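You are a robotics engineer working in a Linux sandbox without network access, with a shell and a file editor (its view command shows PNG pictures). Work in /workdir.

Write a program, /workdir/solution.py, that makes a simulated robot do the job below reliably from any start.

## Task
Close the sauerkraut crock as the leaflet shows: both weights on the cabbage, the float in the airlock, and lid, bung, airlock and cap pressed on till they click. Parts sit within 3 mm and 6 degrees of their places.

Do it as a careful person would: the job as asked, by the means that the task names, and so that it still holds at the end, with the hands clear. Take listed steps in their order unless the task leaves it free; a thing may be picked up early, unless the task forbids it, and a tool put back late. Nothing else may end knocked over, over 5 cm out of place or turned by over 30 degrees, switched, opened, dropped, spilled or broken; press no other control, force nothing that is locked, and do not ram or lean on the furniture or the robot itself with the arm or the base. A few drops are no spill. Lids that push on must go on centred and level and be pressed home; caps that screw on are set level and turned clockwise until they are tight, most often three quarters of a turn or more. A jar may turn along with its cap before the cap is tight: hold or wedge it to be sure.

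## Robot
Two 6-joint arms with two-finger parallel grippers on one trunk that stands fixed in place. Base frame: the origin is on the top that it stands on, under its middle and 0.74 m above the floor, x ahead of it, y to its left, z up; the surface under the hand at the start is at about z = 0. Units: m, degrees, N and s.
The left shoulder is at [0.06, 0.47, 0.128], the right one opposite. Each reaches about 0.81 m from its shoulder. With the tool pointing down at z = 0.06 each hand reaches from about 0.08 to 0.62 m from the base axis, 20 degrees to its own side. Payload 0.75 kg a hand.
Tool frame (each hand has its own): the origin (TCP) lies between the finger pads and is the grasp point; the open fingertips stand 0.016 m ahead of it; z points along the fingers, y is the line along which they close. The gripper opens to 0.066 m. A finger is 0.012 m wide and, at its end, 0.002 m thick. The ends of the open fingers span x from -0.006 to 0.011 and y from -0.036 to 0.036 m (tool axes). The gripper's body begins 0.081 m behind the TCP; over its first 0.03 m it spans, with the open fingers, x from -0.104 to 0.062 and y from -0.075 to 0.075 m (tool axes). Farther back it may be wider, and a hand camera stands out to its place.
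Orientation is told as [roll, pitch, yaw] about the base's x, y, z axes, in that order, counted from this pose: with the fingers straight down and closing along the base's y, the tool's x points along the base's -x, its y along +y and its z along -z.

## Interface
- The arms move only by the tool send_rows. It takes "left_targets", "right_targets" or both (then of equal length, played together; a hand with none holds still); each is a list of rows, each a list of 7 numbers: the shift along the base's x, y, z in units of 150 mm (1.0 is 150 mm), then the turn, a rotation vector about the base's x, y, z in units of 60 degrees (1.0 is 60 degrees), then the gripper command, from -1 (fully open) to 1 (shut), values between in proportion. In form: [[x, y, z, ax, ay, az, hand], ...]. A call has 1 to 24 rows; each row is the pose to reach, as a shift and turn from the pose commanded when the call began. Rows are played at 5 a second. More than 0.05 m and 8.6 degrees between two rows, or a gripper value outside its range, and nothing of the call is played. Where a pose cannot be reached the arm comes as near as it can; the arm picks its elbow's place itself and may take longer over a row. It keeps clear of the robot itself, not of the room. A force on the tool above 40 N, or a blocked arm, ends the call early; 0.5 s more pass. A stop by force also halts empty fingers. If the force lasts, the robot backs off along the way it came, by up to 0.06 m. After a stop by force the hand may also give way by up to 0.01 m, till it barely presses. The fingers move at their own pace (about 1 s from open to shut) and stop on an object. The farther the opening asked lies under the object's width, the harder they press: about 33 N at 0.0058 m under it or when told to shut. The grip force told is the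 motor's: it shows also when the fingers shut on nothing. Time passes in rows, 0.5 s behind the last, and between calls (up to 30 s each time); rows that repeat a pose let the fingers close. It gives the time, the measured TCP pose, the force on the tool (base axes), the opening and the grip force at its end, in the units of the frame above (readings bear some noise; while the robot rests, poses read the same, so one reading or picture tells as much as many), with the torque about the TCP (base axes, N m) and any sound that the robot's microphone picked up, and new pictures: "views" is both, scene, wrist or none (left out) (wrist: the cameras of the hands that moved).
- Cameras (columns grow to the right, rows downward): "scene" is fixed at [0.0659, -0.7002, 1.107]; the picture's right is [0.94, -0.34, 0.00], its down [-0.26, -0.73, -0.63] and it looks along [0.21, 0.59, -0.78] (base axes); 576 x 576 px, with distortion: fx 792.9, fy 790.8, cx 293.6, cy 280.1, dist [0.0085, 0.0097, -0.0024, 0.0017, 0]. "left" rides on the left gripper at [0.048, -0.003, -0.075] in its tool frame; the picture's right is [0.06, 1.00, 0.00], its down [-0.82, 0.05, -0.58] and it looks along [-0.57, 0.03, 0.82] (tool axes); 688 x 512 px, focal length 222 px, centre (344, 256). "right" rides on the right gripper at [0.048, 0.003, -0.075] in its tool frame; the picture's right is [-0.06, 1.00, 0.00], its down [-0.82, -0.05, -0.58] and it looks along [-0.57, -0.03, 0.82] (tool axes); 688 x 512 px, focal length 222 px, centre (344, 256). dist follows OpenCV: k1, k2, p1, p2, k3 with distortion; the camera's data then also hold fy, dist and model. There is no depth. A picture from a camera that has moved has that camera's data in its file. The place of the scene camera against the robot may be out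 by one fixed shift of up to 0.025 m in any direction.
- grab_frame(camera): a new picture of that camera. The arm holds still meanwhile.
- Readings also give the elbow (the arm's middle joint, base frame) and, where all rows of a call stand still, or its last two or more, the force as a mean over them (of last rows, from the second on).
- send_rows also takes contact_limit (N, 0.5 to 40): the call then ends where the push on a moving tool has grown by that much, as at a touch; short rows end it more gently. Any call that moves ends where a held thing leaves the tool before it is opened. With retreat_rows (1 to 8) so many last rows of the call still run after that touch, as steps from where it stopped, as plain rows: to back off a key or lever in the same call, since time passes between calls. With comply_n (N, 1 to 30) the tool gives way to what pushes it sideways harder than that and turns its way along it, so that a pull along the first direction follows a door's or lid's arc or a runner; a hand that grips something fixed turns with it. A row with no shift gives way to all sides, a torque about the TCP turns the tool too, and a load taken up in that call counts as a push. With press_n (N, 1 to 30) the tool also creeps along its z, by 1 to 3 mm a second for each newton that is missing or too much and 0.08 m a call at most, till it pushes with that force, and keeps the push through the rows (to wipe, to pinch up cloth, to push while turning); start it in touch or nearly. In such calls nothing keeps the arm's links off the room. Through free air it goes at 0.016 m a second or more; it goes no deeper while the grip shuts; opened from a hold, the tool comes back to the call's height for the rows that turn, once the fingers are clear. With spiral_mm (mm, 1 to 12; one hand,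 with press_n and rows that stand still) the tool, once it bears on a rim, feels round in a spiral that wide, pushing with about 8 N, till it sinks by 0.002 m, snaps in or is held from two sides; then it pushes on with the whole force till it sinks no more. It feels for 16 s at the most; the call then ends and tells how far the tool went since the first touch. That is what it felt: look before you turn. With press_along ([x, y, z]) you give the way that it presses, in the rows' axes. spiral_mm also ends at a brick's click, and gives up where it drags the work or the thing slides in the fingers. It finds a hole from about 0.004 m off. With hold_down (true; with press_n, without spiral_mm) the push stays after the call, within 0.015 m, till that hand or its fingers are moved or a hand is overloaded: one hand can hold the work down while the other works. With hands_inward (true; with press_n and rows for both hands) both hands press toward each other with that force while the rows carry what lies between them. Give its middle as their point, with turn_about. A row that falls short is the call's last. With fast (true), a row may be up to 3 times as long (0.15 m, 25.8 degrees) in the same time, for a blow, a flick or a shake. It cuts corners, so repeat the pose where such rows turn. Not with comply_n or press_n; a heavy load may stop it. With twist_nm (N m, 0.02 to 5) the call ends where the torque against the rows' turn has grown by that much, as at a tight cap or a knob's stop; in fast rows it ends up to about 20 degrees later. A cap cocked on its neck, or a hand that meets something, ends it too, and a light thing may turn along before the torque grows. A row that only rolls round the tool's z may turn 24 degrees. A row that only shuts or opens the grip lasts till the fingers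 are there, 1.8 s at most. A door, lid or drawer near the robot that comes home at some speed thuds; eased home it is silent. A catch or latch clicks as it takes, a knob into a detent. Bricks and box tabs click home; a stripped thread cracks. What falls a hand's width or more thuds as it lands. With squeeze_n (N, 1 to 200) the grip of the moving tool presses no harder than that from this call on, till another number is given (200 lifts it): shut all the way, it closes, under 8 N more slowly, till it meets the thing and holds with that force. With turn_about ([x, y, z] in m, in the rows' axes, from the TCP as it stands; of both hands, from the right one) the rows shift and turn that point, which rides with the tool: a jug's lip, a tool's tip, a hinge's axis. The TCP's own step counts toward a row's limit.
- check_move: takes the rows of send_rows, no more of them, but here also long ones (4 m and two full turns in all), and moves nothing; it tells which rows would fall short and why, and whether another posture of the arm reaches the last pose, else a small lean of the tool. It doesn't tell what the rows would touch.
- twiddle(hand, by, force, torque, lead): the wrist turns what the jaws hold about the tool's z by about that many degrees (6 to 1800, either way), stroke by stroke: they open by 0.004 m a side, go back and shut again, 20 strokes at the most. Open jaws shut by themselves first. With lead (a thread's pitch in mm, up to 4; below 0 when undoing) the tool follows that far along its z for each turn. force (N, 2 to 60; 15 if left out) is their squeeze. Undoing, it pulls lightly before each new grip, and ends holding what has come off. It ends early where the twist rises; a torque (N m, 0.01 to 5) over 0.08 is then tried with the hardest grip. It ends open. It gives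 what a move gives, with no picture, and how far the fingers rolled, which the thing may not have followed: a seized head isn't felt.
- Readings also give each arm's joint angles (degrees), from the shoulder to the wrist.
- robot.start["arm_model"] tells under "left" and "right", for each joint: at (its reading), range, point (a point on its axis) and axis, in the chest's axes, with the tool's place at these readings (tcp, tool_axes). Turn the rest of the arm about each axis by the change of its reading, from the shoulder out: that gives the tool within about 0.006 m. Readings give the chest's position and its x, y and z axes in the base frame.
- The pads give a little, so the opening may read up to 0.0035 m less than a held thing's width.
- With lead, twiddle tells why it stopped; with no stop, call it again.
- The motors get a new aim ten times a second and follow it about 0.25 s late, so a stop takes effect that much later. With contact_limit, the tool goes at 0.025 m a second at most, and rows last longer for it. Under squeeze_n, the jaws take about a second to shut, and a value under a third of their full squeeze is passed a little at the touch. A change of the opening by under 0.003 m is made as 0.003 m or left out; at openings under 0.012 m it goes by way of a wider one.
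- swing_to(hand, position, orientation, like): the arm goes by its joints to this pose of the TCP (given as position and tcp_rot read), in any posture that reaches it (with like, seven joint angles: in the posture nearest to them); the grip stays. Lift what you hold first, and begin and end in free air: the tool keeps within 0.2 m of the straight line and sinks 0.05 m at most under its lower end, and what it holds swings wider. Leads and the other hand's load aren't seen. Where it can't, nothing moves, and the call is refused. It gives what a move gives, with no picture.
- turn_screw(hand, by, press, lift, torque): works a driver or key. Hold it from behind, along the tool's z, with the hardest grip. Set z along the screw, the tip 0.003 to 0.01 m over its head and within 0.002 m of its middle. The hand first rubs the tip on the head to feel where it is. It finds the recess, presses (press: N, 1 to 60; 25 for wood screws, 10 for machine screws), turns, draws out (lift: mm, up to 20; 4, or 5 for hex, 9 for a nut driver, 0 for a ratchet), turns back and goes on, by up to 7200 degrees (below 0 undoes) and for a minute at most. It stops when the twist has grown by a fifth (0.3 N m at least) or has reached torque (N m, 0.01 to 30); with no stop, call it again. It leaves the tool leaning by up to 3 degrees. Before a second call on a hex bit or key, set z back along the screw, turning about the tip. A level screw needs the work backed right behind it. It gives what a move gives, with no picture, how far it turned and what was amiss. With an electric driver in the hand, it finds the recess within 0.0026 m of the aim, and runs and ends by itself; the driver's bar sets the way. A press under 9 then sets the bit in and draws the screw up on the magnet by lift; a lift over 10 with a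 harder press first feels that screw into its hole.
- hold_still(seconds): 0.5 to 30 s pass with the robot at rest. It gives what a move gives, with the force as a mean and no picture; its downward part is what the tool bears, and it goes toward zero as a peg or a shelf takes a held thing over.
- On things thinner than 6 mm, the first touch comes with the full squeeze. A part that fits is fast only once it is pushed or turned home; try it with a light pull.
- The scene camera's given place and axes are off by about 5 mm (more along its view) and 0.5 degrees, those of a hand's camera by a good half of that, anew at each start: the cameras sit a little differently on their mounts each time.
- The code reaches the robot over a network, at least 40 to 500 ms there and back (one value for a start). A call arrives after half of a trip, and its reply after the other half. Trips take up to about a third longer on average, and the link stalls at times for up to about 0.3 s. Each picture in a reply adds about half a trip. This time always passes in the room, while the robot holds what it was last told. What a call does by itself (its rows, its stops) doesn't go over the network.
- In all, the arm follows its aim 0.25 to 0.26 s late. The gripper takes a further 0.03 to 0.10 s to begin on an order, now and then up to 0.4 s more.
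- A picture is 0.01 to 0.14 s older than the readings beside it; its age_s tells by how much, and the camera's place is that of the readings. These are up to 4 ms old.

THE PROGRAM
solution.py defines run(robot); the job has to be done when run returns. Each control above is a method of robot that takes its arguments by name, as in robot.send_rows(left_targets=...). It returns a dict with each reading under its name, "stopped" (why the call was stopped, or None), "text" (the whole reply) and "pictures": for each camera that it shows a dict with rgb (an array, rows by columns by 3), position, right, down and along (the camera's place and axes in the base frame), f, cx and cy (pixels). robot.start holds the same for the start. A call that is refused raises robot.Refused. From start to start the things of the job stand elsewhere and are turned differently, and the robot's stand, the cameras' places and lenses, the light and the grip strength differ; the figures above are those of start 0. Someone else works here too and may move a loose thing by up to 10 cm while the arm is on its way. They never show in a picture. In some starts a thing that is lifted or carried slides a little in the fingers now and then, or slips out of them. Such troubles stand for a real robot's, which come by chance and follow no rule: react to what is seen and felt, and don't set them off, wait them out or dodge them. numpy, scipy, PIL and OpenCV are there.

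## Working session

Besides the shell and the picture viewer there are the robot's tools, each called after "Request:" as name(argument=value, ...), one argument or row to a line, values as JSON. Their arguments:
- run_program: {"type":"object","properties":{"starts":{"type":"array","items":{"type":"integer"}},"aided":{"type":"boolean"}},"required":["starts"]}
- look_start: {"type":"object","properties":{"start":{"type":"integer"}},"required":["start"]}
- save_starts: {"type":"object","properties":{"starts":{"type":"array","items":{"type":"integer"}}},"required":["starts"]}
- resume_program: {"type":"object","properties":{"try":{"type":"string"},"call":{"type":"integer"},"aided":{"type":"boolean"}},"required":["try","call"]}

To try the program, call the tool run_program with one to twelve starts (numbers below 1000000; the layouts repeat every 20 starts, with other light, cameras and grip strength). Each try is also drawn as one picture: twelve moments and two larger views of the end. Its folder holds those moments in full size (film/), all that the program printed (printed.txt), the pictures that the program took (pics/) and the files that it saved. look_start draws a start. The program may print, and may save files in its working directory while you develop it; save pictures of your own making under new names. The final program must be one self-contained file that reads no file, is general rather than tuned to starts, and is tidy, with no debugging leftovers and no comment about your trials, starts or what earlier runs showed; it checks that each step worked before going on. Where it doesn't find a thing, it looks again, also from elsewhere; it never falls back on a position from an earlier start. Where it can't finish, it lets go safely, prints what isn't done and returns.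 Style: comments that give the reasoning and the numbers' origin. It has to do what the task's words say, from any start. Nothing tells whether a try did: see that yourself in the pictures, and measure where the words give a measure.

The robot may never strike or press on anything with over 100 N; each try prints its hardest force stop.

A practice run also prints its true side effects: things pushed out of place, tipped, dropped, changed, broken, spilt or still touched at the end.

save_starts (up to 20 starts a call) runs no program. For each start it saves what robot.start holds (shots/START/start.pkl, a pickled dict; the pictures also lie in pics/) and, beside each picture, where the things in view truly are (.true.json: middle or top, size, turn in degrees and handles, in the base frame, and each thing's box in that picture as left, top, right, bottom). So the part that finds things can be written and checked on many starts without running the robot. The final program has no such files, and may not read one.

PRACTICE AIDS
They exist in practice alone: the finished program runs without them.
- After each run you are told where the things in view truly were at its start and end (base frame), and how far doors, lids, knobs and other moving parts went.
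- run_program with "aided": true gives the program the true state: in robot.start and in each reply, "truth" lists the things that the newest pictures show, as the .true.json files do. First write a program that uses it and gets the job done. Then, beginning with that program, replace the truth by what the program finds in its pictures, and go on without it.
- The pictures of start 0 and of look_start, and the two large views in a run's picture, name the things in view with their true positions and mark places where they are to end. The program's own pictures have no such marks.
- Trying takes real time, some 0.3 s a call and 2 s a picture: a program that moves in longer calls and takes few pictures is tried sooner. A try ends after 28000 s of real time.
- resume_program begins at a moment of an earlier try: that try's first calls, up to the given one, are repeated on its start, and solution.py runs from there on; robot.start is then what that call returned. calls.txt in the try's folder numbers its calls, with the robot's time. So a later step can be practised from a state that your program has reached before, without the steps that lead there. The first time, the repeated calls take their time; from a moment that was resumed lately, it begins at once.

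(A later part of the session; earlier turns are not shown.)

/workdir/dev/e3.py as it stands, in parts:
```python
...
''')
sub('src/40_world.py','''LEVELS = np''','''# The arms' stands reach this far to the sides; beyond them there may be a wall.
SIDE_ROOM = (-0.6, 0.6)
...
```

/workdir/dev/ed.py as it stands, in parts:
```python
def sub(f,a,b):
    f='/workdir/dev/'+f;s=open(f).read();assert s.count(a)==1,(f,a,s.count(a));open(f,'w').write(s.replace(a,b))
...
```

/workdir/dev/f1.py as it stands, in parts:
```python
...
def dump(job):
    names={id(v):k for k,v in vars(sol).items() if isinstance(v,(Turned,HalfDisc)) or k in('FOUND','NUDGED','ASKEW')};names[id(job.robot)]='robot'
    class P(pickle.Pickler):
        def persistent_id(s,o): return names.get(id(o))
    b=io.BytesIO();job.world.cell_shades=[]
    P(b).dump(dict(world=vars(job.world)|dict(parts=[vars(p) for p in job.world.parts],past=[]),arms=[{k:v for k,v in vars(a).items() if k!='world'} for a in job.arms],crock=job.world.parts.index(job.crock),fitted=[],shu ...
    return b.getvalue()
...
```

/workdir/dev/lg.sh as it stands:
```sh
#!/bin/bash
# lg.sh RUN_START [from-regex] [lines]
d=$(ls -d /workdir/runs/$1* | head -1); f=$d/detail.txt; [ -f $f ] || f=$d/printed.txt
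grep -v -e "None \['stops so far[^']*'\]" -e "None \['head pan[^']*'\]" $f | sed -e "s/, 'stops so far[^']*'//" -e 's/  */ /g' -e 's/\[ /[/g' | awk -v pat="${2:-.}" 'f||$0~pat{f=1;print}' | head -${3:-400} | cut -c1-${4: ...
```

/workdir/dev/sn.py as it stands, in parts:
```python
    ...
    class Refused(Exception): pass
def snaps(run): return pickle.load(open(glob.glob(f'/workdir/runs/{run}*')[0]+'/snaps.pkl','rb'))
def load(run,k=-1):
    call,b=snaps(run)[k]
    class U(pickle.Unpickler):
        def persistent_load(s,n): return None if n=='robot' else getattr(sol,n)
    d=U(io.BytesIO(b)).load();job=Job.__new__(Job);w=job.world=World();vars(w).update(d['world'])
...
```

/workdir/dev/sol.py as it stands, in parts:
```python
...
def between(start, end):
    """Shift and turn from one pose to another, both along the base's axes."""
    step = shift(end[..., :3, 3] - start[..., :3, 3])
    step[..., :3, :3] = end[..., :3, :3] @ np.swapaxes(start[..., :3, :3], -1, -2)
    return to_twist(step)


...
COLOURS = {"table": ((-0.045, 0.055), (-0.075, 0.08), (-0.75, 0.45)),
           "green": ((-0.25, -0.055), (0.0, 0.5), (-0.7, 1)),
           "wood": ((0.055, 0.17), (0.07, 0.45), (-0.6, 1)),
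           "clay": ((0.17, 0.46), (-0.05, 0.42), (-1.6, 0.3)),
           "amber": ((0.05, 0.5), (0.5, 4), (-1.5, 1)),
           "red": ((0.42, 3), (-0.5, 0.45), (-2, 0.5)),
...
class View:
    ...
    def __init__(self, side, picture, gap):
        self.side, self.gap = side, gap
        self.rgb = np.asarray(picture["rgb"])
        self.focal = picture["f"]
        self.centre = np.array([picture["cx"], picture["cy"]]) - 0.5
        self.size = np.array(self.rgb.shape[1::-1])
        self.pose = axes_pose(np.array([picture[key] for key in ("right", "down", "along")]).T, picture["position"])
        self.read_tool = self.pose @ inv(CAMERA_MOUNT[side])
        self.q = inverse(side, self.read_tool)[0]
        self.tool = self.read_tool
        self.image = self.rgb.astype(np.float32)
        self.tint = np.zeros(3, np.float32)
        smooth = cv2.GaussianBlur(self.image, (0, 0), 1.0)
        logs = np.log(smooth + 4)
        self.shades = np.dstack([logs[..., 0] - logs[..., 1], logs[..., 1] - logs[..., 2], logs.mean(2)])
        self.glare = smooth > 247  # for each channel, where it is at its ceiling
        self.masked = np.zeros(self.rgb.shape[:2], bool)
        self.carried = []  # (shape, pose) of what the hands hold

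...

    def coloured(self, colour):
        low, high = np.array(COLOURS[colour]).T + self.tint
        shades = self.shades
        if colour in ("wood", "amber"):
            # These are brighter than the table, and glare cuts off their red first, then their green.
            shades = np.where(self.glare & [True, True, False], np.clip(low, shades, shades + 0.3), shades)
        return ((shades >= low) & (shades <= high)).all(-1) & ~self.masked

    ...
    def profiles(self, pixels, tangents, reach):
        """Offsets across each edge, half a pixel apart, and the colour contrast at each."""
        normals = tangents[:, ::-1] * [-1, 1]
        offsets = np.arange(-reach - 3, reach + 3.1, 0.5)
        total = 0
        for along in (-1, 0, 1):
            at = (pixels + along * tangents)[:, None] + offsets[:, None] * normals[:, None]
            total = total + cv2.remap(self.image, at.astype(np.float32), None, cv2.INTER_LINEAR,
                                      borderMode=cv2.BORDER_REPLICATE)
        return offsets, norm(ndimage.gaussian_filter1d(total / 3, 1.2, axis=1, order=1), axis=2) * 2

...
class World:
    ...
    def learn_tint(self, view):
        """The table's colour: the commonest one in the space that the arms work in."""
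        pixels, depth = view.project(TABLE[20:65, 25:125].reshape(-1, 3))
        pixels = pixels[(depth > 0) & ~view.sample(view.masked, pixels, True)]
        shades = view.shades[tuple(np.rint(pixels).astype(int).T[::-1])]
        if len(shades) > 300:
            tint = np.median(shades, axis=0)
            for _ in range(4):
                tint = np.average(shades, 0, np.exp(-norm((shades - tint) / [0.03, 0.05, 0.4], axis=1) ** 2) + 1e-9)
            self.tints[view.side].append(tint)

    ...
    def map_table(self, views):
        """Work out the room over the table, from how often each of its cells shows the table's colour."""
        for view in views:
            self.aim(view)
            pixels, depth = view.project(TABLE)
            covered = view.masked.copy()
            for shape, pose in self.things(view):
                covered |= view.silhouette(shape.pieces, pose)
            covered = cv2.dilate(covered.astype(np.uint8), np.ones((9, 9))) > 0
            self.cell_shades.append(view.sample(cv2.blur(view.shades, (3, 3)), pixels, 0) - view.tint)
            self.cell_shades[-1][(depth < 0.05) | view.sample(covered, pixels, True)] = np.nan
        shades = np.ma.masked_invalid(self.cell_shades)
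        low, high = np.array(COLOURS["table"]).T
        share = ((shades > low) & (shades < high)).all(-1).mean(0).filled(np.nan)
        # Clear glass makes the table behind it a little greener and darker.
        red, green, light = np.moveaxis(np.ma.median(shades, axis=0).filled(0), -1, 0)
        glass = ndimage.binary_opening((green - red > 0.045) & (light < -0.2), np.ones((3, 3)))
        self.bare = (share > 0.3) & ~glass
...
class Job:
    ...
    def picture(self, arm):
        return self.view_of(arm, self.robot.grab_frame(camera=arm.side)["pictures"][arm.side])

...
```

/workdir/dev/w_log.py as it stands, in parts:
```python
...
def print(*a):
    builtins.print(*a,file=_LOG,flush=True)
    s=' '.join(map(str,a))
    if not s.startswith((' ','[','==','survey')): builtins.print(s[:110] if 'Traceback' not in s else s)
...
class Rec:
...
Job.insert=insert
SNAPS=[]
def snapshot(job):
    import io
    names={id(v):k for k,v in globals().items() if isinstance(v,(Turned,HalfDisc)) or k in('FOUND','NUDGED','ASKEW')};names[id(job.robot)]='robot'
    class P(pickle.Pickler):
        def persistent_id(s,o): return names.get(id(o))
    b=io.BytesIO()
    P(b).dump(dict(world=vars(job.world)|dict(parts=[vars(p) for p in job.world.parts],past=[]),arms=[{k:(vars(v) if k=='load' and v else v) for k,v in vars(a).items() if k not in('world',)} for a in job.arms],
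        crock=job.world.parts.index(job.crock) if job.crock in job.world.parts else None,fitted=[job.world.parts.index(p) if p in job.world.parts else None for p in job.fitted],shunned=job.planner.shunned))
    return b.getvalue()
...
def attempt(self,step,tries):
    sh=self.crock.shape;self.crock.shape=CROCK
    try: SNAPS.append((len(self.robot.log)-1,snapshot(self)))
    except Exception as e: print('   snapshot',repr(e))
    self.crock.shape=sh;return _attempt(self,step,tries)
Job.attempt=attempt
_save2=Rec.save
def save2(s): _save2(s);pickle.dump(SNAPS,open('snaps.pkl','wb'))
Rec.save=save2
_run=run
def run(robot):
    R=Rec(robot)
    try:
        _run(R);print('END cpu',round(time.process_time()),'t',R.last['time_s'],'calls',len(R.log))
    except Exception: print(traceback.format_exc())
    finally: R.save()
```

Request:
run_program(
  starts=[308,311,317,303,309,300,301,302,304,305,306,307],
  aided=true,
)

```text
start 308: the program did not end by itself; ended at 511 s after 210 calls; force stops 0; side effects: kraut bung is still touched; picture: runs/025_start308/film.png
truly, at the start (base frame, m): sauerkraut crock middle [0.384, 0.288, 0.068], turned 9.0 degrees; crock weight middle [0.404, 0.476, 0.016], turned -137.0 degrees; crock weight middle [0.422, 0.037, 0.016], turned 179.0 degrees; airlock float middle [0.186, 0.329, 0.018], turned 172.0 degrees; crock lid middle [0.271, -0.227, 0.018], turned 114.0 degrees; rubber bung middle [0.31, 0.11, 0.013], turned 156.0 degrees; airlock cup middle [0.649, -0.094, 0.019], turned -128.0 degrees; airlock cap middle [0.482, -0.25, 0.008], turned -82.0 degrees; leaflet middle [0.661, 0.323, 0.133], turned -92.0 degrees
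truly, at the end (base frame, m): sauerkraut crock middle [0.383, 0.288, 0.068], turned 9.0 degrees; crock weight middle [0.414, 0.293, 0.114], turned -80.0 degrees; airlock float middle [0.186, 0.329, 0.018], turned 172.0 degrees; crock lid middle [0.383, 0.288, 0.145], turned 44.0 degrees; rubber bung middle [0.381, 0.289, 0.218], turned -174.0 degrees; airlock cup middle [0.649, -0.094, 0.019], turned -128.0 degrees; airlock cap middle [0.482, -0.25, 0.008], turned -82.0 degrees; leaflet middle [0.661, 0.323, 0.133], turned -92.0 degrees; canning jar middle [0.7, -0.52, 0.083], turned -77.0 degrees
Setback: the crock isn't where it was

start 311: the program ran to its end; ended at 594 s after 331 calls; force stops 0; side effects: none; picture: runs/025_start311/film.png
truly, at the start (base frame, m): sauerkraut crock middle [0.31, -0.018, 0.068], turned -110.0 degrees; crock weight middle [0.267, 0.32, 0.016], turned -46.0 degrees; crock weight middle [0.397, 0.183, 0.016], turned 85.0 degrees; airlock float middle [0.546, 0.096, 0.018], turned 75.0 degrees; crock lid middle [0.286, -0.238, 0.018], turned -178.0 degrees; rubber bung middle [0.402, 0.483, 0.013], turned 152.0 degrees; airlock cup middle [0.681, -0.159, 0.019], turned 68.0 degrees; airlock cap middle [0.424, -0.185, 0.008], turned 15.0 degrees; leaflet middle [0.684, 0.322, 0.133], turned -89.0 degrees
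truly, at the end (base frame, m): sauerkraut crock middle [0.31, -0.018, 0.068], turned -110.0 degrees; airlock float middle [0.309, -0.017, 0.207], turned 43.0 degrees; crock lid middle [0.31, -0.018, 0.145], turned -167.0 degrees; rubber bung middle [0.31, -0.018, 0.162], turned 83.0 degrees; airlock cup middle [0.31, -0.018, 0.192], turned -134.0 degrees; airlock cap middle [0.31, -0.018, 0.226], turned 15.0 degrees; leaflet middle [0.684, 0.322, 0.133], turned -89.0 degrees; canning jar middle [0.7, -0.52, 0.083], turned -77.0 degrees
aside airlock
The crock is closed.
END cpu 58 t 594.0 calls 332

start 317: the program ran to its end; ended at 644 s after 355 calls; force stops 0; side effects: none; picture: runs/025_start317/film.png
truly, at the start (base frame, m): sauerkraut crock middle [0.478, -0.013, 0.068], turned -19.0 degrees; crock weight middle [0.178, 0.296, 0.016], turned -121.0 degrees; crock weight middle [0.225, 0.461, 0.016], turned 108.0 degrees; airlock float middle [0.277, 0.185, 0.018], turned 140.0 degrees; crock lid middle [0.206, -0.224, 0.018], turned -100.0 degrees; rubber bung middle [0.325, 0.363, 0.013], turned 177.0 degrees; airlock cup middle [0.245, -0.034, 0.019], turned 130.0 degrees; airlock cap middle [0.456, -0.19, 0.008], turned -120.0 degrees; leaflet middle [0.528, 0.406, 0.133], turned -85.0 degrees; mason jar middle [0.6, -0.29, 0.063], turned -99.0 degrees
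truly, at the end (base frame, m): sauerkraut crock middle [0.478, -0.013, 0.068], turned -19.0 degrees; crock weight middle [0.505, 0.004, 0.114], turned -60.0 degrees; airlock float middle [0.479, -0.014, 0.207], turned 120.0 degrees; crock lid middle [0.478, -0.013, 0.145], turned 74.0 degrees; rubber bung middle [0.478, -0.013, 0.162], turned 27.0 degrees; airlock cup middle [0.478, -0.013, 0.192], turned -133.0 degrees; airlock cap middle [0.478, -0.013, 0.226], turned -93.0 degrees; leaflet middle [0.528, 0.406, 0.133], turned -85.0 degrees; canning jar middle [0.6, -0.52, 0.083], turned -77.0 degrees; mason jar middle [0.612, -0.4, 0.063], turned -88.0 degrees; mason jar middle [0.6, -0.29, 0.063], turned -99.0 degrees
Setback: the weight doesn't go all the way in
Setback: the cap isn't where it was
The crock is closed.
END cpu 50 t 644.5 calls 356

start 303: the program ran to its end; ended at 653 s after 349 calls; force stops 0; side effects: none; picture: runs/025_start303/film.png
truly, at the start (base frame, m): sauerkraut crock middle [0.178, 0.088, 0.068], turned 77.0 degrees; crock weight middle [0.26, 0.29, 0.016], turned -89.0 degrees; crock weight middle [0.357, 0.145, 0.016], turned 175.0 degrees; airlock float middle [0.403, 0.334, 0.018], turned 122.0 degrees; crock lid middle [0.243, -0.232, 0.018], turned 137.0 degrees; rubber bung middle [0.34, 0.221, 0.013], turned 10.0 degrees; airlock cup middle [0.608, 0.036, 0.019], turned 151.0 degrees; airlock cap middle [0.508, -0.253, 0.008], turned -171.0 degrees; mason jar middle [0.65, -0.24, 0.063], turned -99.0 degrees; leaflet middle [0.633, 0.354, 0.133], turned -85.0 degrees
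truly, at the end (base frame, m): sauerkraut crock middle [0.178, 0.087, 0.068], turned 77.0 degrees; airlock float middle [0.177, 0.089, 0.207], turned 99.0 degrees; crock lid middle [0.178, 0.087, 0.145], turned 156.0 degrees; rubber bung middle [0.178, 0.087, 0.162], turned -9.0 degrees; airlock cup middle [0.178, 0.087, 0.192], turned 114.0 degrees; airlock cap middle [0.178, 0.087, 0.226], turned -131.0 degrees; leaflet middle [0.633, 0.354, 0.133], turned -85.0 degrees; canning jar middle [0.65, -0.47, 0.083], turned -77.0 degrees; mason jar middle [0.662, -0.35, 0.063], turned -88.0 degrees
Setback: the weight isn't where it was
aside airlock
The crock is closed.
END cpu 65 t 652.7 calls 350

start 309: the program ran to its end; ended at 668 s after 362 calls; force stops 0; side effects: none; picture: runs/025_start309/film.png
truly, at the start (base frame, m): sauerkraut crock middle [0.342, 0.058, 0.068], turned -137.0 degrees; crock weight middle [0.422, 0.485, 0.016], turned 19.0 degrees; crock weight middle [0.433, 0.272, 0.016], turned 138.0 degrees; airlock float middle [0.243, 0.302, 0.018], turned 48.0 degrees; crock lid middle [0.205, -0.252, 0.018], turned -166.0 degrees; rubber bung middle [0.3, 0.303, 0.013], turned 153.0 degrees; airlock cup middle [0.544, -0.005, 0.019], turned 177.0 degrees; airlock cap middle [0.478, -0.235, 0.008], turned -173.0 degrees
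truly, at the end (base frame, m): sauerkraut crock middle [0.342, 0.058, 0.068], turned -137.0 degrees; airlock float middle [0.341, 0.059, 0.207], turned 161.0 degrees; crock lid middle [0.342, 0.058, 0.145], turned 43.0 degrees; rubber bung middle [0.342, 0.058, 0.162], turned -45.0 degrees; airlock cup middle [0.342, 0.058, 0.192], turned 104.0 degrees; airlock cap middle [0.342, 0.058, 0.226], turned 106.0 degrees; canning jar middle [0.7, -0.52, 0.083], turned -77.0 degrees; leaflet middle [0.709, 0.335, 0.133], turned -89.0 degrees
Setback: the bung isn't where it was
aside airlock
The crock is closed.
END cpu 57 t 668.3 calls 363

start 300: the program ran to its end; ended at 627 s after 354 calls; force stops 0; side effects: none; picture: runs/025_start300/film.png
truly, at the start (base frame, m): sauerkraut crock middle [0.341, 0.085, 0.068], turned 61.0 degrees; crock weight middle [0.341, 0.34, 0.016], turned 21.0 degrees; crock weight middle [0.481, 0.449, 0.016], turned -11.0 degrees; airlock float middle [0.205, 0.469, 0.018], turned -35.0 degrees; crock lid middle [0.29, -0.219, 0.018], turned 116.0 degrees; rubber bung middle [0.361, 0.486, 0.013], turned -116.0 degrees; airlock cup middle [0.5, 0.171, 0.019], turned 73.0 degrees; airlock cap middle [0.568, -0.052, 0.008], turned -35.0 degrees; leaflet middle [0.69, 0.278, 0.133], turned -84.0 degrees
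truly, at the end (base frame, m): sauerkraut crock middle [0.34, 0.084, 0.068], turned 61.0 degrees; airlock float middle [0.339, 0.084, 0.207], turned 76.0 degrees; crock lid middle [0.34, 0.084, 0.145], turned -93.0 degrees; rubber bung middle [0.34, 0.084, 0.162], turned -177.0 degrees; airlock cup middle [0.34, 0.084, 0.192], turned 131.0 degrees; airlock cap middle [0.34, 0.084, 0.226], turned 15.0 degrees; canning jar middle [0.7, -0.47, 0.083], turned -77.0 degrees
Setback: the weight isn't where it was
Setback: the right arm was stopped: stopped in row 8 (right hand): the held thing left the tool; the commanded
The crock is closed.
END cpu 54 t 627.4 calls 355

start 301: the program ran to its end; ended at 641 s after 348 calls; force stops 0; side effects: none; picture: runs/025_start301/film.png
truly, at the start (base frame, m): sauerkraut crock middle [0.27, -0.017, 0.068], turned -96.0 degrees; crock weight middle [0.158, 0.263, 0.016], turned -49.0 degrees; crock weight middle [0.381, 0.202, 0.016], turned -50.0 degrees; airlock float middle [0.467, 0.056, 0.018], turned 6.0 degrees; crock lid middle [0.255, -0.289, 0.018], turned 30.0 degrees; rubber bung middle [0.213, 0.371, 0.013], turned -44.0 degrees; airlock cup middle [0.452, -0.017, 0.019], turned -152.0 degrees; airlock cap middle [0.56, 0.063, 0.008], turned 166.0 degrees; leaflet middle [0.667, 0.36, 0.133], turned -88.0 degrees
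truly, at the end (base frame, m): sauerkraut crock middle [0.27, -0.017, 0.068], turned -96.0 degrees; crock lid middle [0.27, -0.017, 0.145], turned 47.0 degrees; rubber bung middle [0.27, -0.017, 0.162], turned -83.0 degrees; airlock cup middle [0.27, -0.017, 0.192], turned -98.0 degrees; airlock cap middle [0.27, -0.017, 0.226], turned 136.0 degrees; leaflet middle [0.667, 0.36, 0.133], turned -88.0 degrees; canning jar middle [0.7, -0.52, 0.083], turned -77.0 degrees
aside airlock
The crock is closed.
END cpu 56 t 641.2 calls 349

start 302: the program ran to its end; ended at 587 s after 318 calls; force stops 0; side effects: none; picture: runs/025_start302/film.png
truly, at the start (base frame, m): sauerkraut crock middle [0.193, 0.019, 0.068], turned 139.0 degrees; crock weight middle [0.434, 0.137, 0.016], turned 179.0 degrees; crock weight middle [0.394, -0.021, 0.016], turned 180.0 degrees; airlock float middle [0.315, 0.347, 0.018], turned -90.0 degrees; crock lid middle [0.31, -0.225, 0.018], turned -150.0 degrees; rubber bung middle [0.388, 0.278, 0.013], turned -162.0 degrees; airlock cup middle [0.569, -0.031, 0.019], turned 68.0 degrees; airlock cap middle [0.527, -0.308, 0.008], turned 157.0 degrees; leaflet middle [0.633, 0.245, 0.133], turned -88.0 degrees; mason jar middle [0.7, -0.29, 0.063], turned -99.0 degrees
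truly, at the end (base frame, m): sauerkraut crock middle [0.193, 0.019, 0.068], turned 139.0 degrees; airlock float middle [0.193, 0.02, 0.207], turned -141.0 degrees; crock lid middle [0.193, 0.019, 0.145], turned -127.0 degrees; rubber bung middle [0.193, 0.019, 0.162], turned 150.0 degrees; airlock cup middle [0.193, 0.019, 0.192], turned -111.0 degrees; airlock cap middle [0.193, 0.019, 0.226], turned -145.0 degrees; leaflet middle [0.633, 0.245, 0.133], turned -88.0 degrees; canning jar middle [0.7, -0.52, 0.083], turned -77.0 degrees
Setback: the airlock lies the other way round
The crock is closed.
END cpu 54 t 586.5 calls 319

start 304: the program ran to its end; ended at 546 s after 309 calls; force stops 0; side effects: none; picture: runs/025_start304/film.png
truly, at the start (base frame, m): sauerkraut crock middle [0.33, 0.027, 0.068], turned 93.0 degrees; crock weight middle [0.255, 0.352, 0.016], turned -55.0 degrees; crock weight middle [0.343, 0.228, 0.016], turned -10.0 degrees; airlock float middle [0.476, 0.177, 0.018], turned 129.0 degrees; crock lid middle [0.236, -0.205, 0.018], turned -124.0 degrees; rubber bung middle [0.174, -0.002, 0.013], turned 107.0 degrees; airlock cup middle [0.434, -0.35, 0.019], turned -71.0 degrees; airlock cap middle [0.481, 0.024, 0.008], turned 81.0 degrees; mason jar middle [0.65, -0.34, 0.063], turned -99.0 degrees
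truly, at the end (base frame, m): sauerkraut crock middle [0.33, 0.027, 0.068], turned 93.0 degrees; airlock float middle [0.328, 0.027, 0.207], turned 108.0 degrees; crock lid middle [0.33, 0.027, 0.145], turned -125.0 degrees; rubber bung middle [0.33, 0.027, 0.162], turned 97.0 degrees; airlock cup middle [0.33, 0.027, 0.192], turned -119.0 degrees; airlock cap middle [0.33, 0.027, 0.226], turned 50.0 degrees; canning jar middle [0.65, -0.57, 0.083], turned -77.0 degrees; mason jar middle [0.662, -0.45, 0.063], turned -88.0 degrees; mason jar middle [0.65, -0.34, 0.063], turned -99.0 degrees; leaflet middle [0.635, 0.276, 0.133], turned -91.0 degrees
The crock is closed.
END cpu 49 t 545.8 calls 310

start 305: the program ran to its end; ended at 589 s after 321 calls; force stops 0; side effects: none; picture: runs/025_start305/film.png
truly, at the start (base frame, m): sauerkraut crock middle [0.214, -0.028, 0.068], turned 102.0 degrees; crock weight middle [0.163, 0.198, 0.016], turned -136.0 degrees; crock weight middle [0.303, 0.23, 0.016], turned 121.0 degrees; airlock float middle [0.412, 0.247, 0.018], turned 37.0 degrees; crock lid middle [0.1, -0.273, 0.018], turned -104.0 degrees; rubber bung middle [0.266, 0.367, 0.013], turned -29.0 degrees; airlock cup middle [0.353, 0.095, 0.019], turned 88.0 degrees; airlock cap middle [0.365, -0.251, 0.008], turned 169.0 degrees; leaflet middle [0.585, 0.292, 0.133], turned -84.0 degrees; mason jar middle [0.6, -0.29, 0.063], turned -99.0 degrees; mason jar middle [0.612, -0.4, 0.063], turned -88.0 degrees
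truly, at the end (base frame, m): sauerkraut crock middle [0.214, -0.028, 0.068], turned 102.0 degrees; airlock float middle [0.214, -0.027, 0.207], turned 6.0 degrees; crock lid middle [0.214, -0.028, 0.145], turned -8.0 degrees; rubber bung middle [0.214, -0.028, 0.162], turned 126.0 degrees; airlock cup middle [0.214, -0.028, 0.192], turned 107.0 degrees; airlock cap middle [0.214, -0.028, 0.226], turned -6.0 degrees; canning jar middle [0.6, -0.52, 0.083], turned -77.0 degrees; leaflet middle [0.585, 0.292, 0.133], turned -84.0 degrees; mason jar middle [0.612, -0.4, 0.063], turned -88.0 degrees; mason jar middle [0.6, -0.29, 0.063], turned -99.0 degrees
Setback: the bung isn't where it was
The crock is closed.
END cpu 56 t 588.7 calls 322

start 306: the program ran to its end; ended at 660 s after 316 calls; force stops 0; side effects: none; picture: runs/025_start306/film.png
truly, at the start (base frame, m): sauerkraut crock middle [0.197, -0.115, 0.068], turned 8.0 degrees; crock weight middle [0.262, 0.123, 0.016], turned -159.0 degrees; crock weight middle [0.396, 0.298, 0.016], turned 32.0 degrees; airlock float middle [0.216, 0.296, 0.018], turned -71.0 degrees; crock lid middle [0.504, -0.1, 0.018], turned -88.0 degrees; rubber bung middle [0.41, 0.147, 0.013], turned 26.0 degrees; airlock cup middle [0.351, -0.008, 0.019], turned 129.0 degrees; airlock cap middle [0.262, -0.404, 0.008], turned 9.0 degrees; leaflet middle [0.591, 0.225, 0.133], turned -93.0 degrees; mason jar middle [0.6, -0.39, 0.063], turned -99.0 degrees
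truly, at the end (base frame, m): sauerkraut crock middle [0.196, -0.115, 0.068], turned 8.0 degrees; airlock float middle [0.196, -0.116, 0.207], turned 113.0 degrees; crock lid middle [0.196, -0.115, 0.145], turned -59.0 degrees; rubber bung middle [0.196, -0.115, 0.162], turned -3.0 degrees; airlock cup middle [0.196, -0.115, 0.192], turned -107.0 degrees; airlock cap middle [0.196, -0.115, 0.226], turned 117.0 degrees; mason jar middle [0.6, -0.39, 0.063], turned -99.0 degrees; mason jar middle [0.612, -0.5, 0.063], turned -88.0 degrees; canning jar middle [0.6, -0.62, 0.083], turned -77.0 degrees; leaflet middle [0.591, 0.225, 0.133], turned -93.0 degrees
The crock is closed.
END cpu 49 t 659.3 calls 317

start 307: the program ran to its end; ended at 602 s after 317 calls; force stops 0; side effects: none; picture: runs/025_start307/film.png
truly, at the start (base frame, m): sauerkraut crock middle [0.25, -0.009, 0.068], turned 88.0 degrees; crock weight middle [0.091, 0.176, 0.016], turned 110.0 degrees; crock weight middle [0.247, 0.158, 0.016], turned -89.0 degrees; airlock float middle [0.313, 0.348, 0.018], turned 78.0 degrees; crock lid middle [0.127, -0.258, 0.018], turned 152.0 degrees; rubber bung middle [0.404, 0.103, 0.013], turned -37.0 degrees; airlock cup middle [0.49, -0.147, 0.019], turned 9.0 degrees; airlock cap middle [0.3, -0.357, 0.008], turned 121.0 degrees; leaflet middle [0.565, 0.197, 0.133], turned -86.0 degrees; mason jar middle [0.6, -0.39, 0.063], turned -99.0 degrees
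truly, at the end (base frame, m): sauerkraut crock middle [0.25, -0.009, 0.068], turned 88.0 degrees; airlock float middle [0.249, -0.007, 0.207], turned 37.0 degrees; crock lid middle [0.25, -0.009, 0.145], turned 154.0 degrees; rubber bung middle [0.25, -0.009, 0.162], turned -56.0 degrees; airlock cup middle [0.25, -0.009, 0.192], turned -119.0 degrees; airlock cap middle [0.25, -0.009, 0.226], turned 151.0 degrees; mason jar middle [0.6, -0.39, 0.063], turned -99.0 degrees; mason jar middle [0.612, -0.5, 0.063], turned -88.0 degrees; canning jar middle [0.6, -0.62, 0.083], turned -77.0 degrees; leaflet middle [0.565, 0.197, 0.133], turned -86.0 degrees
The crock is closed.
END cpu 50 t 601.5 calls 318
```

```bash
cd /workdir/dev; ls -la ../runs/025_start308/; cat ../runs/025_start308/printed.txt | tail; tail -5 ../runs/025_start308/calls.txt; ./lg.sh 025_start308 "== take lid" 60 220 | grep -v "^ press"
```

```text
total 1256
drwxr-xr-x  4 agent agent    4096 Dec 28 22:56 .
drwxr-xr-x 75 agent agent    4096 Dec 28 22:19 ..
-rw-r--r--  1 agent agent    4535 Jan  1  1970 calls.txt
-rw-r--r--  1 agent agent    6827 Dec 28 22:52 detail.txt
drwxr-xr-x  2 agent agent    4096 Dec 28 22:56 film
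-rw-r--r--  1 agent agent 1145055 Jan  1  1970 film.png
drwxr-xr-x  2 agent agent    4096 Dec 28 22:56 pics
-rw-r--r--  1 agent agent      38 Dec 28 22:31 printed.txt
-rw-r--r--  1 agent agent  100599 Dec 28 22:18 solution.py
Setback: the crock isn't where it was
206 501.2 s grab_frame
207 504.2 s send_rows
208 504.8 s grab_frame
209 509.9 s send_rows
210 510.9 s grab_frame
== take lid left 4.1 lean 50 at [271. -226. 20.] to [382. 290. 127.]
[106] t252 look l gap 66.0 | lid err[0. 1.2 1.9] tilt 0.3/0 sup 0.96
[108] t255 look l gap 66.0 | lid err[-0. 1.3 2. ] tilt 0.4/0 sup 0.96
 lower 0.4 from [3.6 2.2 31.9] via [0.9 0.6 22.5] [1.2 -0.4 14.8] [-0. 0.3 7.5] [-0.5 0.6 0.4] ang [0.3 0.4 -0.1] F[-0.2 4.4 2. ]
[116] t269 look l gap 45.2 | held lid err[0.8 1.6 2.5] tilt 1.1/1 sup 0.95 slid [-0.1 0. 0. ]mm [-0.1 0. -0. ]deg
== insert lid at 127.2 q [-11. 21. 87. -37. 105. 131.] lean 50
[119] t279 look l gap 45.2 | crock err[-2.5 1.6 -0.3] tilt 0.4/0 sup None | held lid err[-0.1 3.2 -0.7] tilt 0.7/1 sup 0.95 slid [0. 0. -0.]mm [0. 0. 0.]deg
Setback: the crock isn't where it was
 glide miss [-12.3 6.1 -9.8]mm [0.3 -0.3 -0.1]deg F[9.3 -4.3 -1.5]
 found [122..166] crock level [381. 289. 67.] err[-2.6 1.3 -0.5] tilt 0.1/0
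 relocate crock [0.2 -0.2 -0.1]mm [0. -0.2 -0. ]deg
 relocate weight [0.3 -0.1 -0.1]mm [0. 0. 0.]deg
 relocate weight [0.3 -0.1 -0.1]mm [0. 0. 0.]deg
[167] t421 look l gap 45.2 | held lid err[-2.2 2.3 0.5] tilt 49.4/49 sup 0.86 slid [0. -0.1 -0.1]mm [-0.1 0. 0. ]deg
== insert lid at 127.0 q [-11. 21. 87. -37. 105. 131.] lean 50
[170] t434 look l gap 45.2 | crock err[-2.3 1.7 -0.5] tilt 0.3/0 sup 0.88 | held lid err[-1.1 1.2 0.2] tilt 0.5/0 sup 0.91 slid [0. -0. 0.1]mm [-0.1 -0. 0. ]deg
[172] t438 look l gap 45.2 | held lid err[-0.6 2.1 -0.6] tilt 0.6/1 sup 0.94 slid [-0. 0. -0.]mm [0. -0. -0.]deg
 lower 0.2 from [1.6 -0.6 34.4] via [-1.6 -0.6 27.8] [-0.2 -0.7 18.7] [-0.8 0.6 10. ] [0.7 -0.4 2.9] [-0. -0.3 0.2] ang [0.1 0. -0.2] F[0.7 0. 0.4]
[178] t447 look l gap 45.2 | held lid err[-1.2 2.1 -0.9] tilt 0.1/0 sup 0.95 slid [-0. 0. -0.]mm [0. 0. -0.]deg
 lower -0.3 from [-0.2 -0.4 12.6] via [0.1 -0.3 6.1] [0.3 0.2 1.6] [0.2 0.1 -0.3] ang [0.5 0.1 0. ] F[1.6 -0.6 1. ]
 lower 0.9 from [0.2 0.1 2.2] via [0.3 0.2 1.4] [0.3 0.3 0.9] ang [0.2 -0.1 -0.1] F[2.4 0.7 5.4]
 [187] send_rows: None ['heard: snap']
[192] t472 look l gap 66.0 | crock err[-0.9 1.6 -0.6] tilt 0.3/0 sup 0.84
== take bung left 2.0 lean 15 at [309. 111. 13.] to [382. 290. 149.]
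[196] t484 look l gap 59.8 | bung err[-1. 1.4 0.3] tilt 0.1/0 sup 0.94
[198] t487 look l gap 59.8 | bung err[-1. 1.4 0.4] tilt 0.1/0 sup 0.97
 lower -0.4 from [1. 1.2 30.6] via [0.2 -0. 21.2] [-0.4 -0.3 11.9] [-0.5 -0.1 3.7] [-0.2 1. 1. ] [-0.4 1.2 -0.8] [0.8 -0.4 -0.4] ang [-0.1 0.2 -0.2] F[0.5 -1.5 1.5]
[208] t504 look l gap 34.0 | held bung err[-0.3 0.3 0.3] tilt 0.6/0 sup 0.63 slid [0.1 -0.1 -0.1]mm [-0. 0. 0.]deg
== insert bung at 148.8 q [-30. -7. 108. 1. 64. 1.] lean 15
```

```bash
cd /workdir/dev; cat > e5.py <<'E'
from ed import *
between('src/30_vision.py','''        self.image = self.rgb.astype(np.float32)''','''        self.masked = np.zeros(self.rgb''','''        self.tint = np.zeros(3, np.float32)
''')
sub('src/30_vision.py','''    def coloured(self, colour):
        low, high = np.array(COLOURS[colour]).T + self.tint
        shades = self.shades
''','''    def shades(self):
        """The picture in the terms of COLOURS, and for each channel where it is at its ceiling."""
        smooth = cv2.GaussianBlur(self.rgb.astype(np.float32), (0, 0), 1.0)
        logs = np.log(smooth + 4)
        return np.dstack([logs[..., 0] - logs[..., 1], logs[..., 1] - logs[..., 2], logs.mean(2)]), smooth > 247

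    def coloured(self, colour):
        low, high = np.array(COLOURS[colour]).T + self.tint
        shades, glare = self.shades()
''')
sub('src/30_vision.py','np.where(self.glare & [True','np.where(glare & [True')
sub('src/30_vision.py','''        total = 0
        for along''','''        total = np.float32(0)
        for along''')
sub('src/30_vision.py','''cv2.remap(self.image, at.astype(np.float32), None, cv2.INTER_LINEAR,
                                      borderMode=cv2.BORDER_REPLICATE)''','''cv2.remap(self.rgb, at.astype(np.float32), None, cv2.INTER_LINEAR,
                                      borderMode=cv2.BORDER_REPLICATE).astype(np.float32)''')
sub('src/30_vision.py','''        total = np.float32(0)
''','''        total = 0
''')
sub('src/30_vision.py','self.rgb = np.asarray(picture["rgb"])','self.rgb = np.ascontiguousarray(picture["rgb"])')
sub('src/40_world.py','shades = view.shades[tuple(','shades = view.shades()[0][tuple(')
sub('src/40_world.py','cv2.blur(view.shades, (3, 3))','cv2.blur(view.shades()[0], (3, 3))')
sub('w_log.py','''SNAPS=[]
''','''SNAPS=open('snaps.pkl','wb')
''')
sub('w_log.py','''dict(parts=[vars(p) for p in job.world.parts],past=[])''','''dict(parts=[vars(p) for p in job.world.parts],past=[],cell_shades=[],room=job.world.room.astype(np.float32))''')
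sub('w_log.py','SNAPS.append((len(self.robot.log)-1,snapshot(self)))','pickle.dump((len(self.robot.log)-1,snapshot(self)),SNAPS);SNAPS.flush()')
between('w_log.py','_save2=Rec.save','_run=run','')
sub('w_log.py',"print('END cpu',","print('END MB',__import__('resource').getrusage(0).ru_maxrss//1024,'cpu',")
sub('sn.py','''def snaps(run): return pickle.load(open(glob.glob(f'/workdir/runs/{run}*')[0]+'/snaps.pkl','rb'))''','''def snaps(run):
    f=open(glob.glob(f'/workdir/runs/{run}*')[0]+'/snaps.pkl','rb');out=[]
    while f.peek(1):
        x=pickle.load(f);out+=x if isinstance(x,list) else [x]
    return out''')
E
python3 e5.py; ./build.sh; grep -n "\.image\|\.glare\|\.shades" sol.py; /usr/bin/time -v python3 sv.py 024_start248 2>&1 | egrep "^[a-z]+ \[|Maximum res|Elapsed"; ./lg.sh 024_start248 "== take lid" 12 200; ./lg.sh 024_start248 "== take lid" 12 200 | grep "sup None" | cut -d']' -f1 | tr -d '[' > /workdir/tmp/n.txt; n=$(cat /workdir/tmp/n.txt); python3 ov.py 024_start248 ${n}r,$n 2 1.3
```

```text
460:        shades, glare = self.shades()
823:        shades = view.shades()[0][tuple(np.rint(pixels).astype(int).T[::-1])]
906:            self.cell_shades.append(view.sample(cv2.blur(view.shades()[0], (3, 3)), pixels, 0) - view.tint)
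== take lid left 4.1 lean 50 at [271. -225. 20.] to [381. 291. 127.]
[107] t220 look l gap 65.7 | lid err[-0.2 1.8 1.8] tilt 0.4/0 sup 0.96
[109] t222 look l gap 65.7 | lid err[-0.3 1.8 1.8] tilt 0.4/0 sup 0.97
 lower -0.2 from [1. 0.7 27. ] via [1.1 0.6 19.8] [0.3 0.2 11.5] [-0.2 0.7 2.6] [-0. 1.1 -1.4] [-0.2 -0.4 -0.2] ang [-0.2 0.5 0.1] F[-0.8 1.7 2.4]
[118] t234 look l gap 45.5 | held lid err[0.7 2. 2.2] tilt 0.9/1 sup 0.97 slid [-0. -0.1 0. ]mm [-0.1 -0. 0. ]deg
== insert lid at 127.3 q [-11. 21. 86. -37. 105. 131.] lean 50
[121] t243 look l gap 45.5 | crock err[-3.6 2.6 -0.2] tilt 0.4/0 sup None | held lid err[-0.1 4.3 -0.1] tilt 4.2/4 sup 0.93 slid [-0. 0. -0.]mm [0. 0. 0.]deg
Setback: the crock isn't where it was
 glide miss [-23.6 8.3 -12.9]mm [-0. 0.4 0.1]deg F[9.7 -3. -2.1]
 found [124..168] crock level [380. 290. 68.] err[-3.9 2.4 -0.4] tilt 0.2/0
 relocate crock [0. 0. -0.1]mm [0.1 -0.2 -0. ]deg
 relocate weight [0.2 -0. -0.2]mm [0. 0. 0.]deg
```

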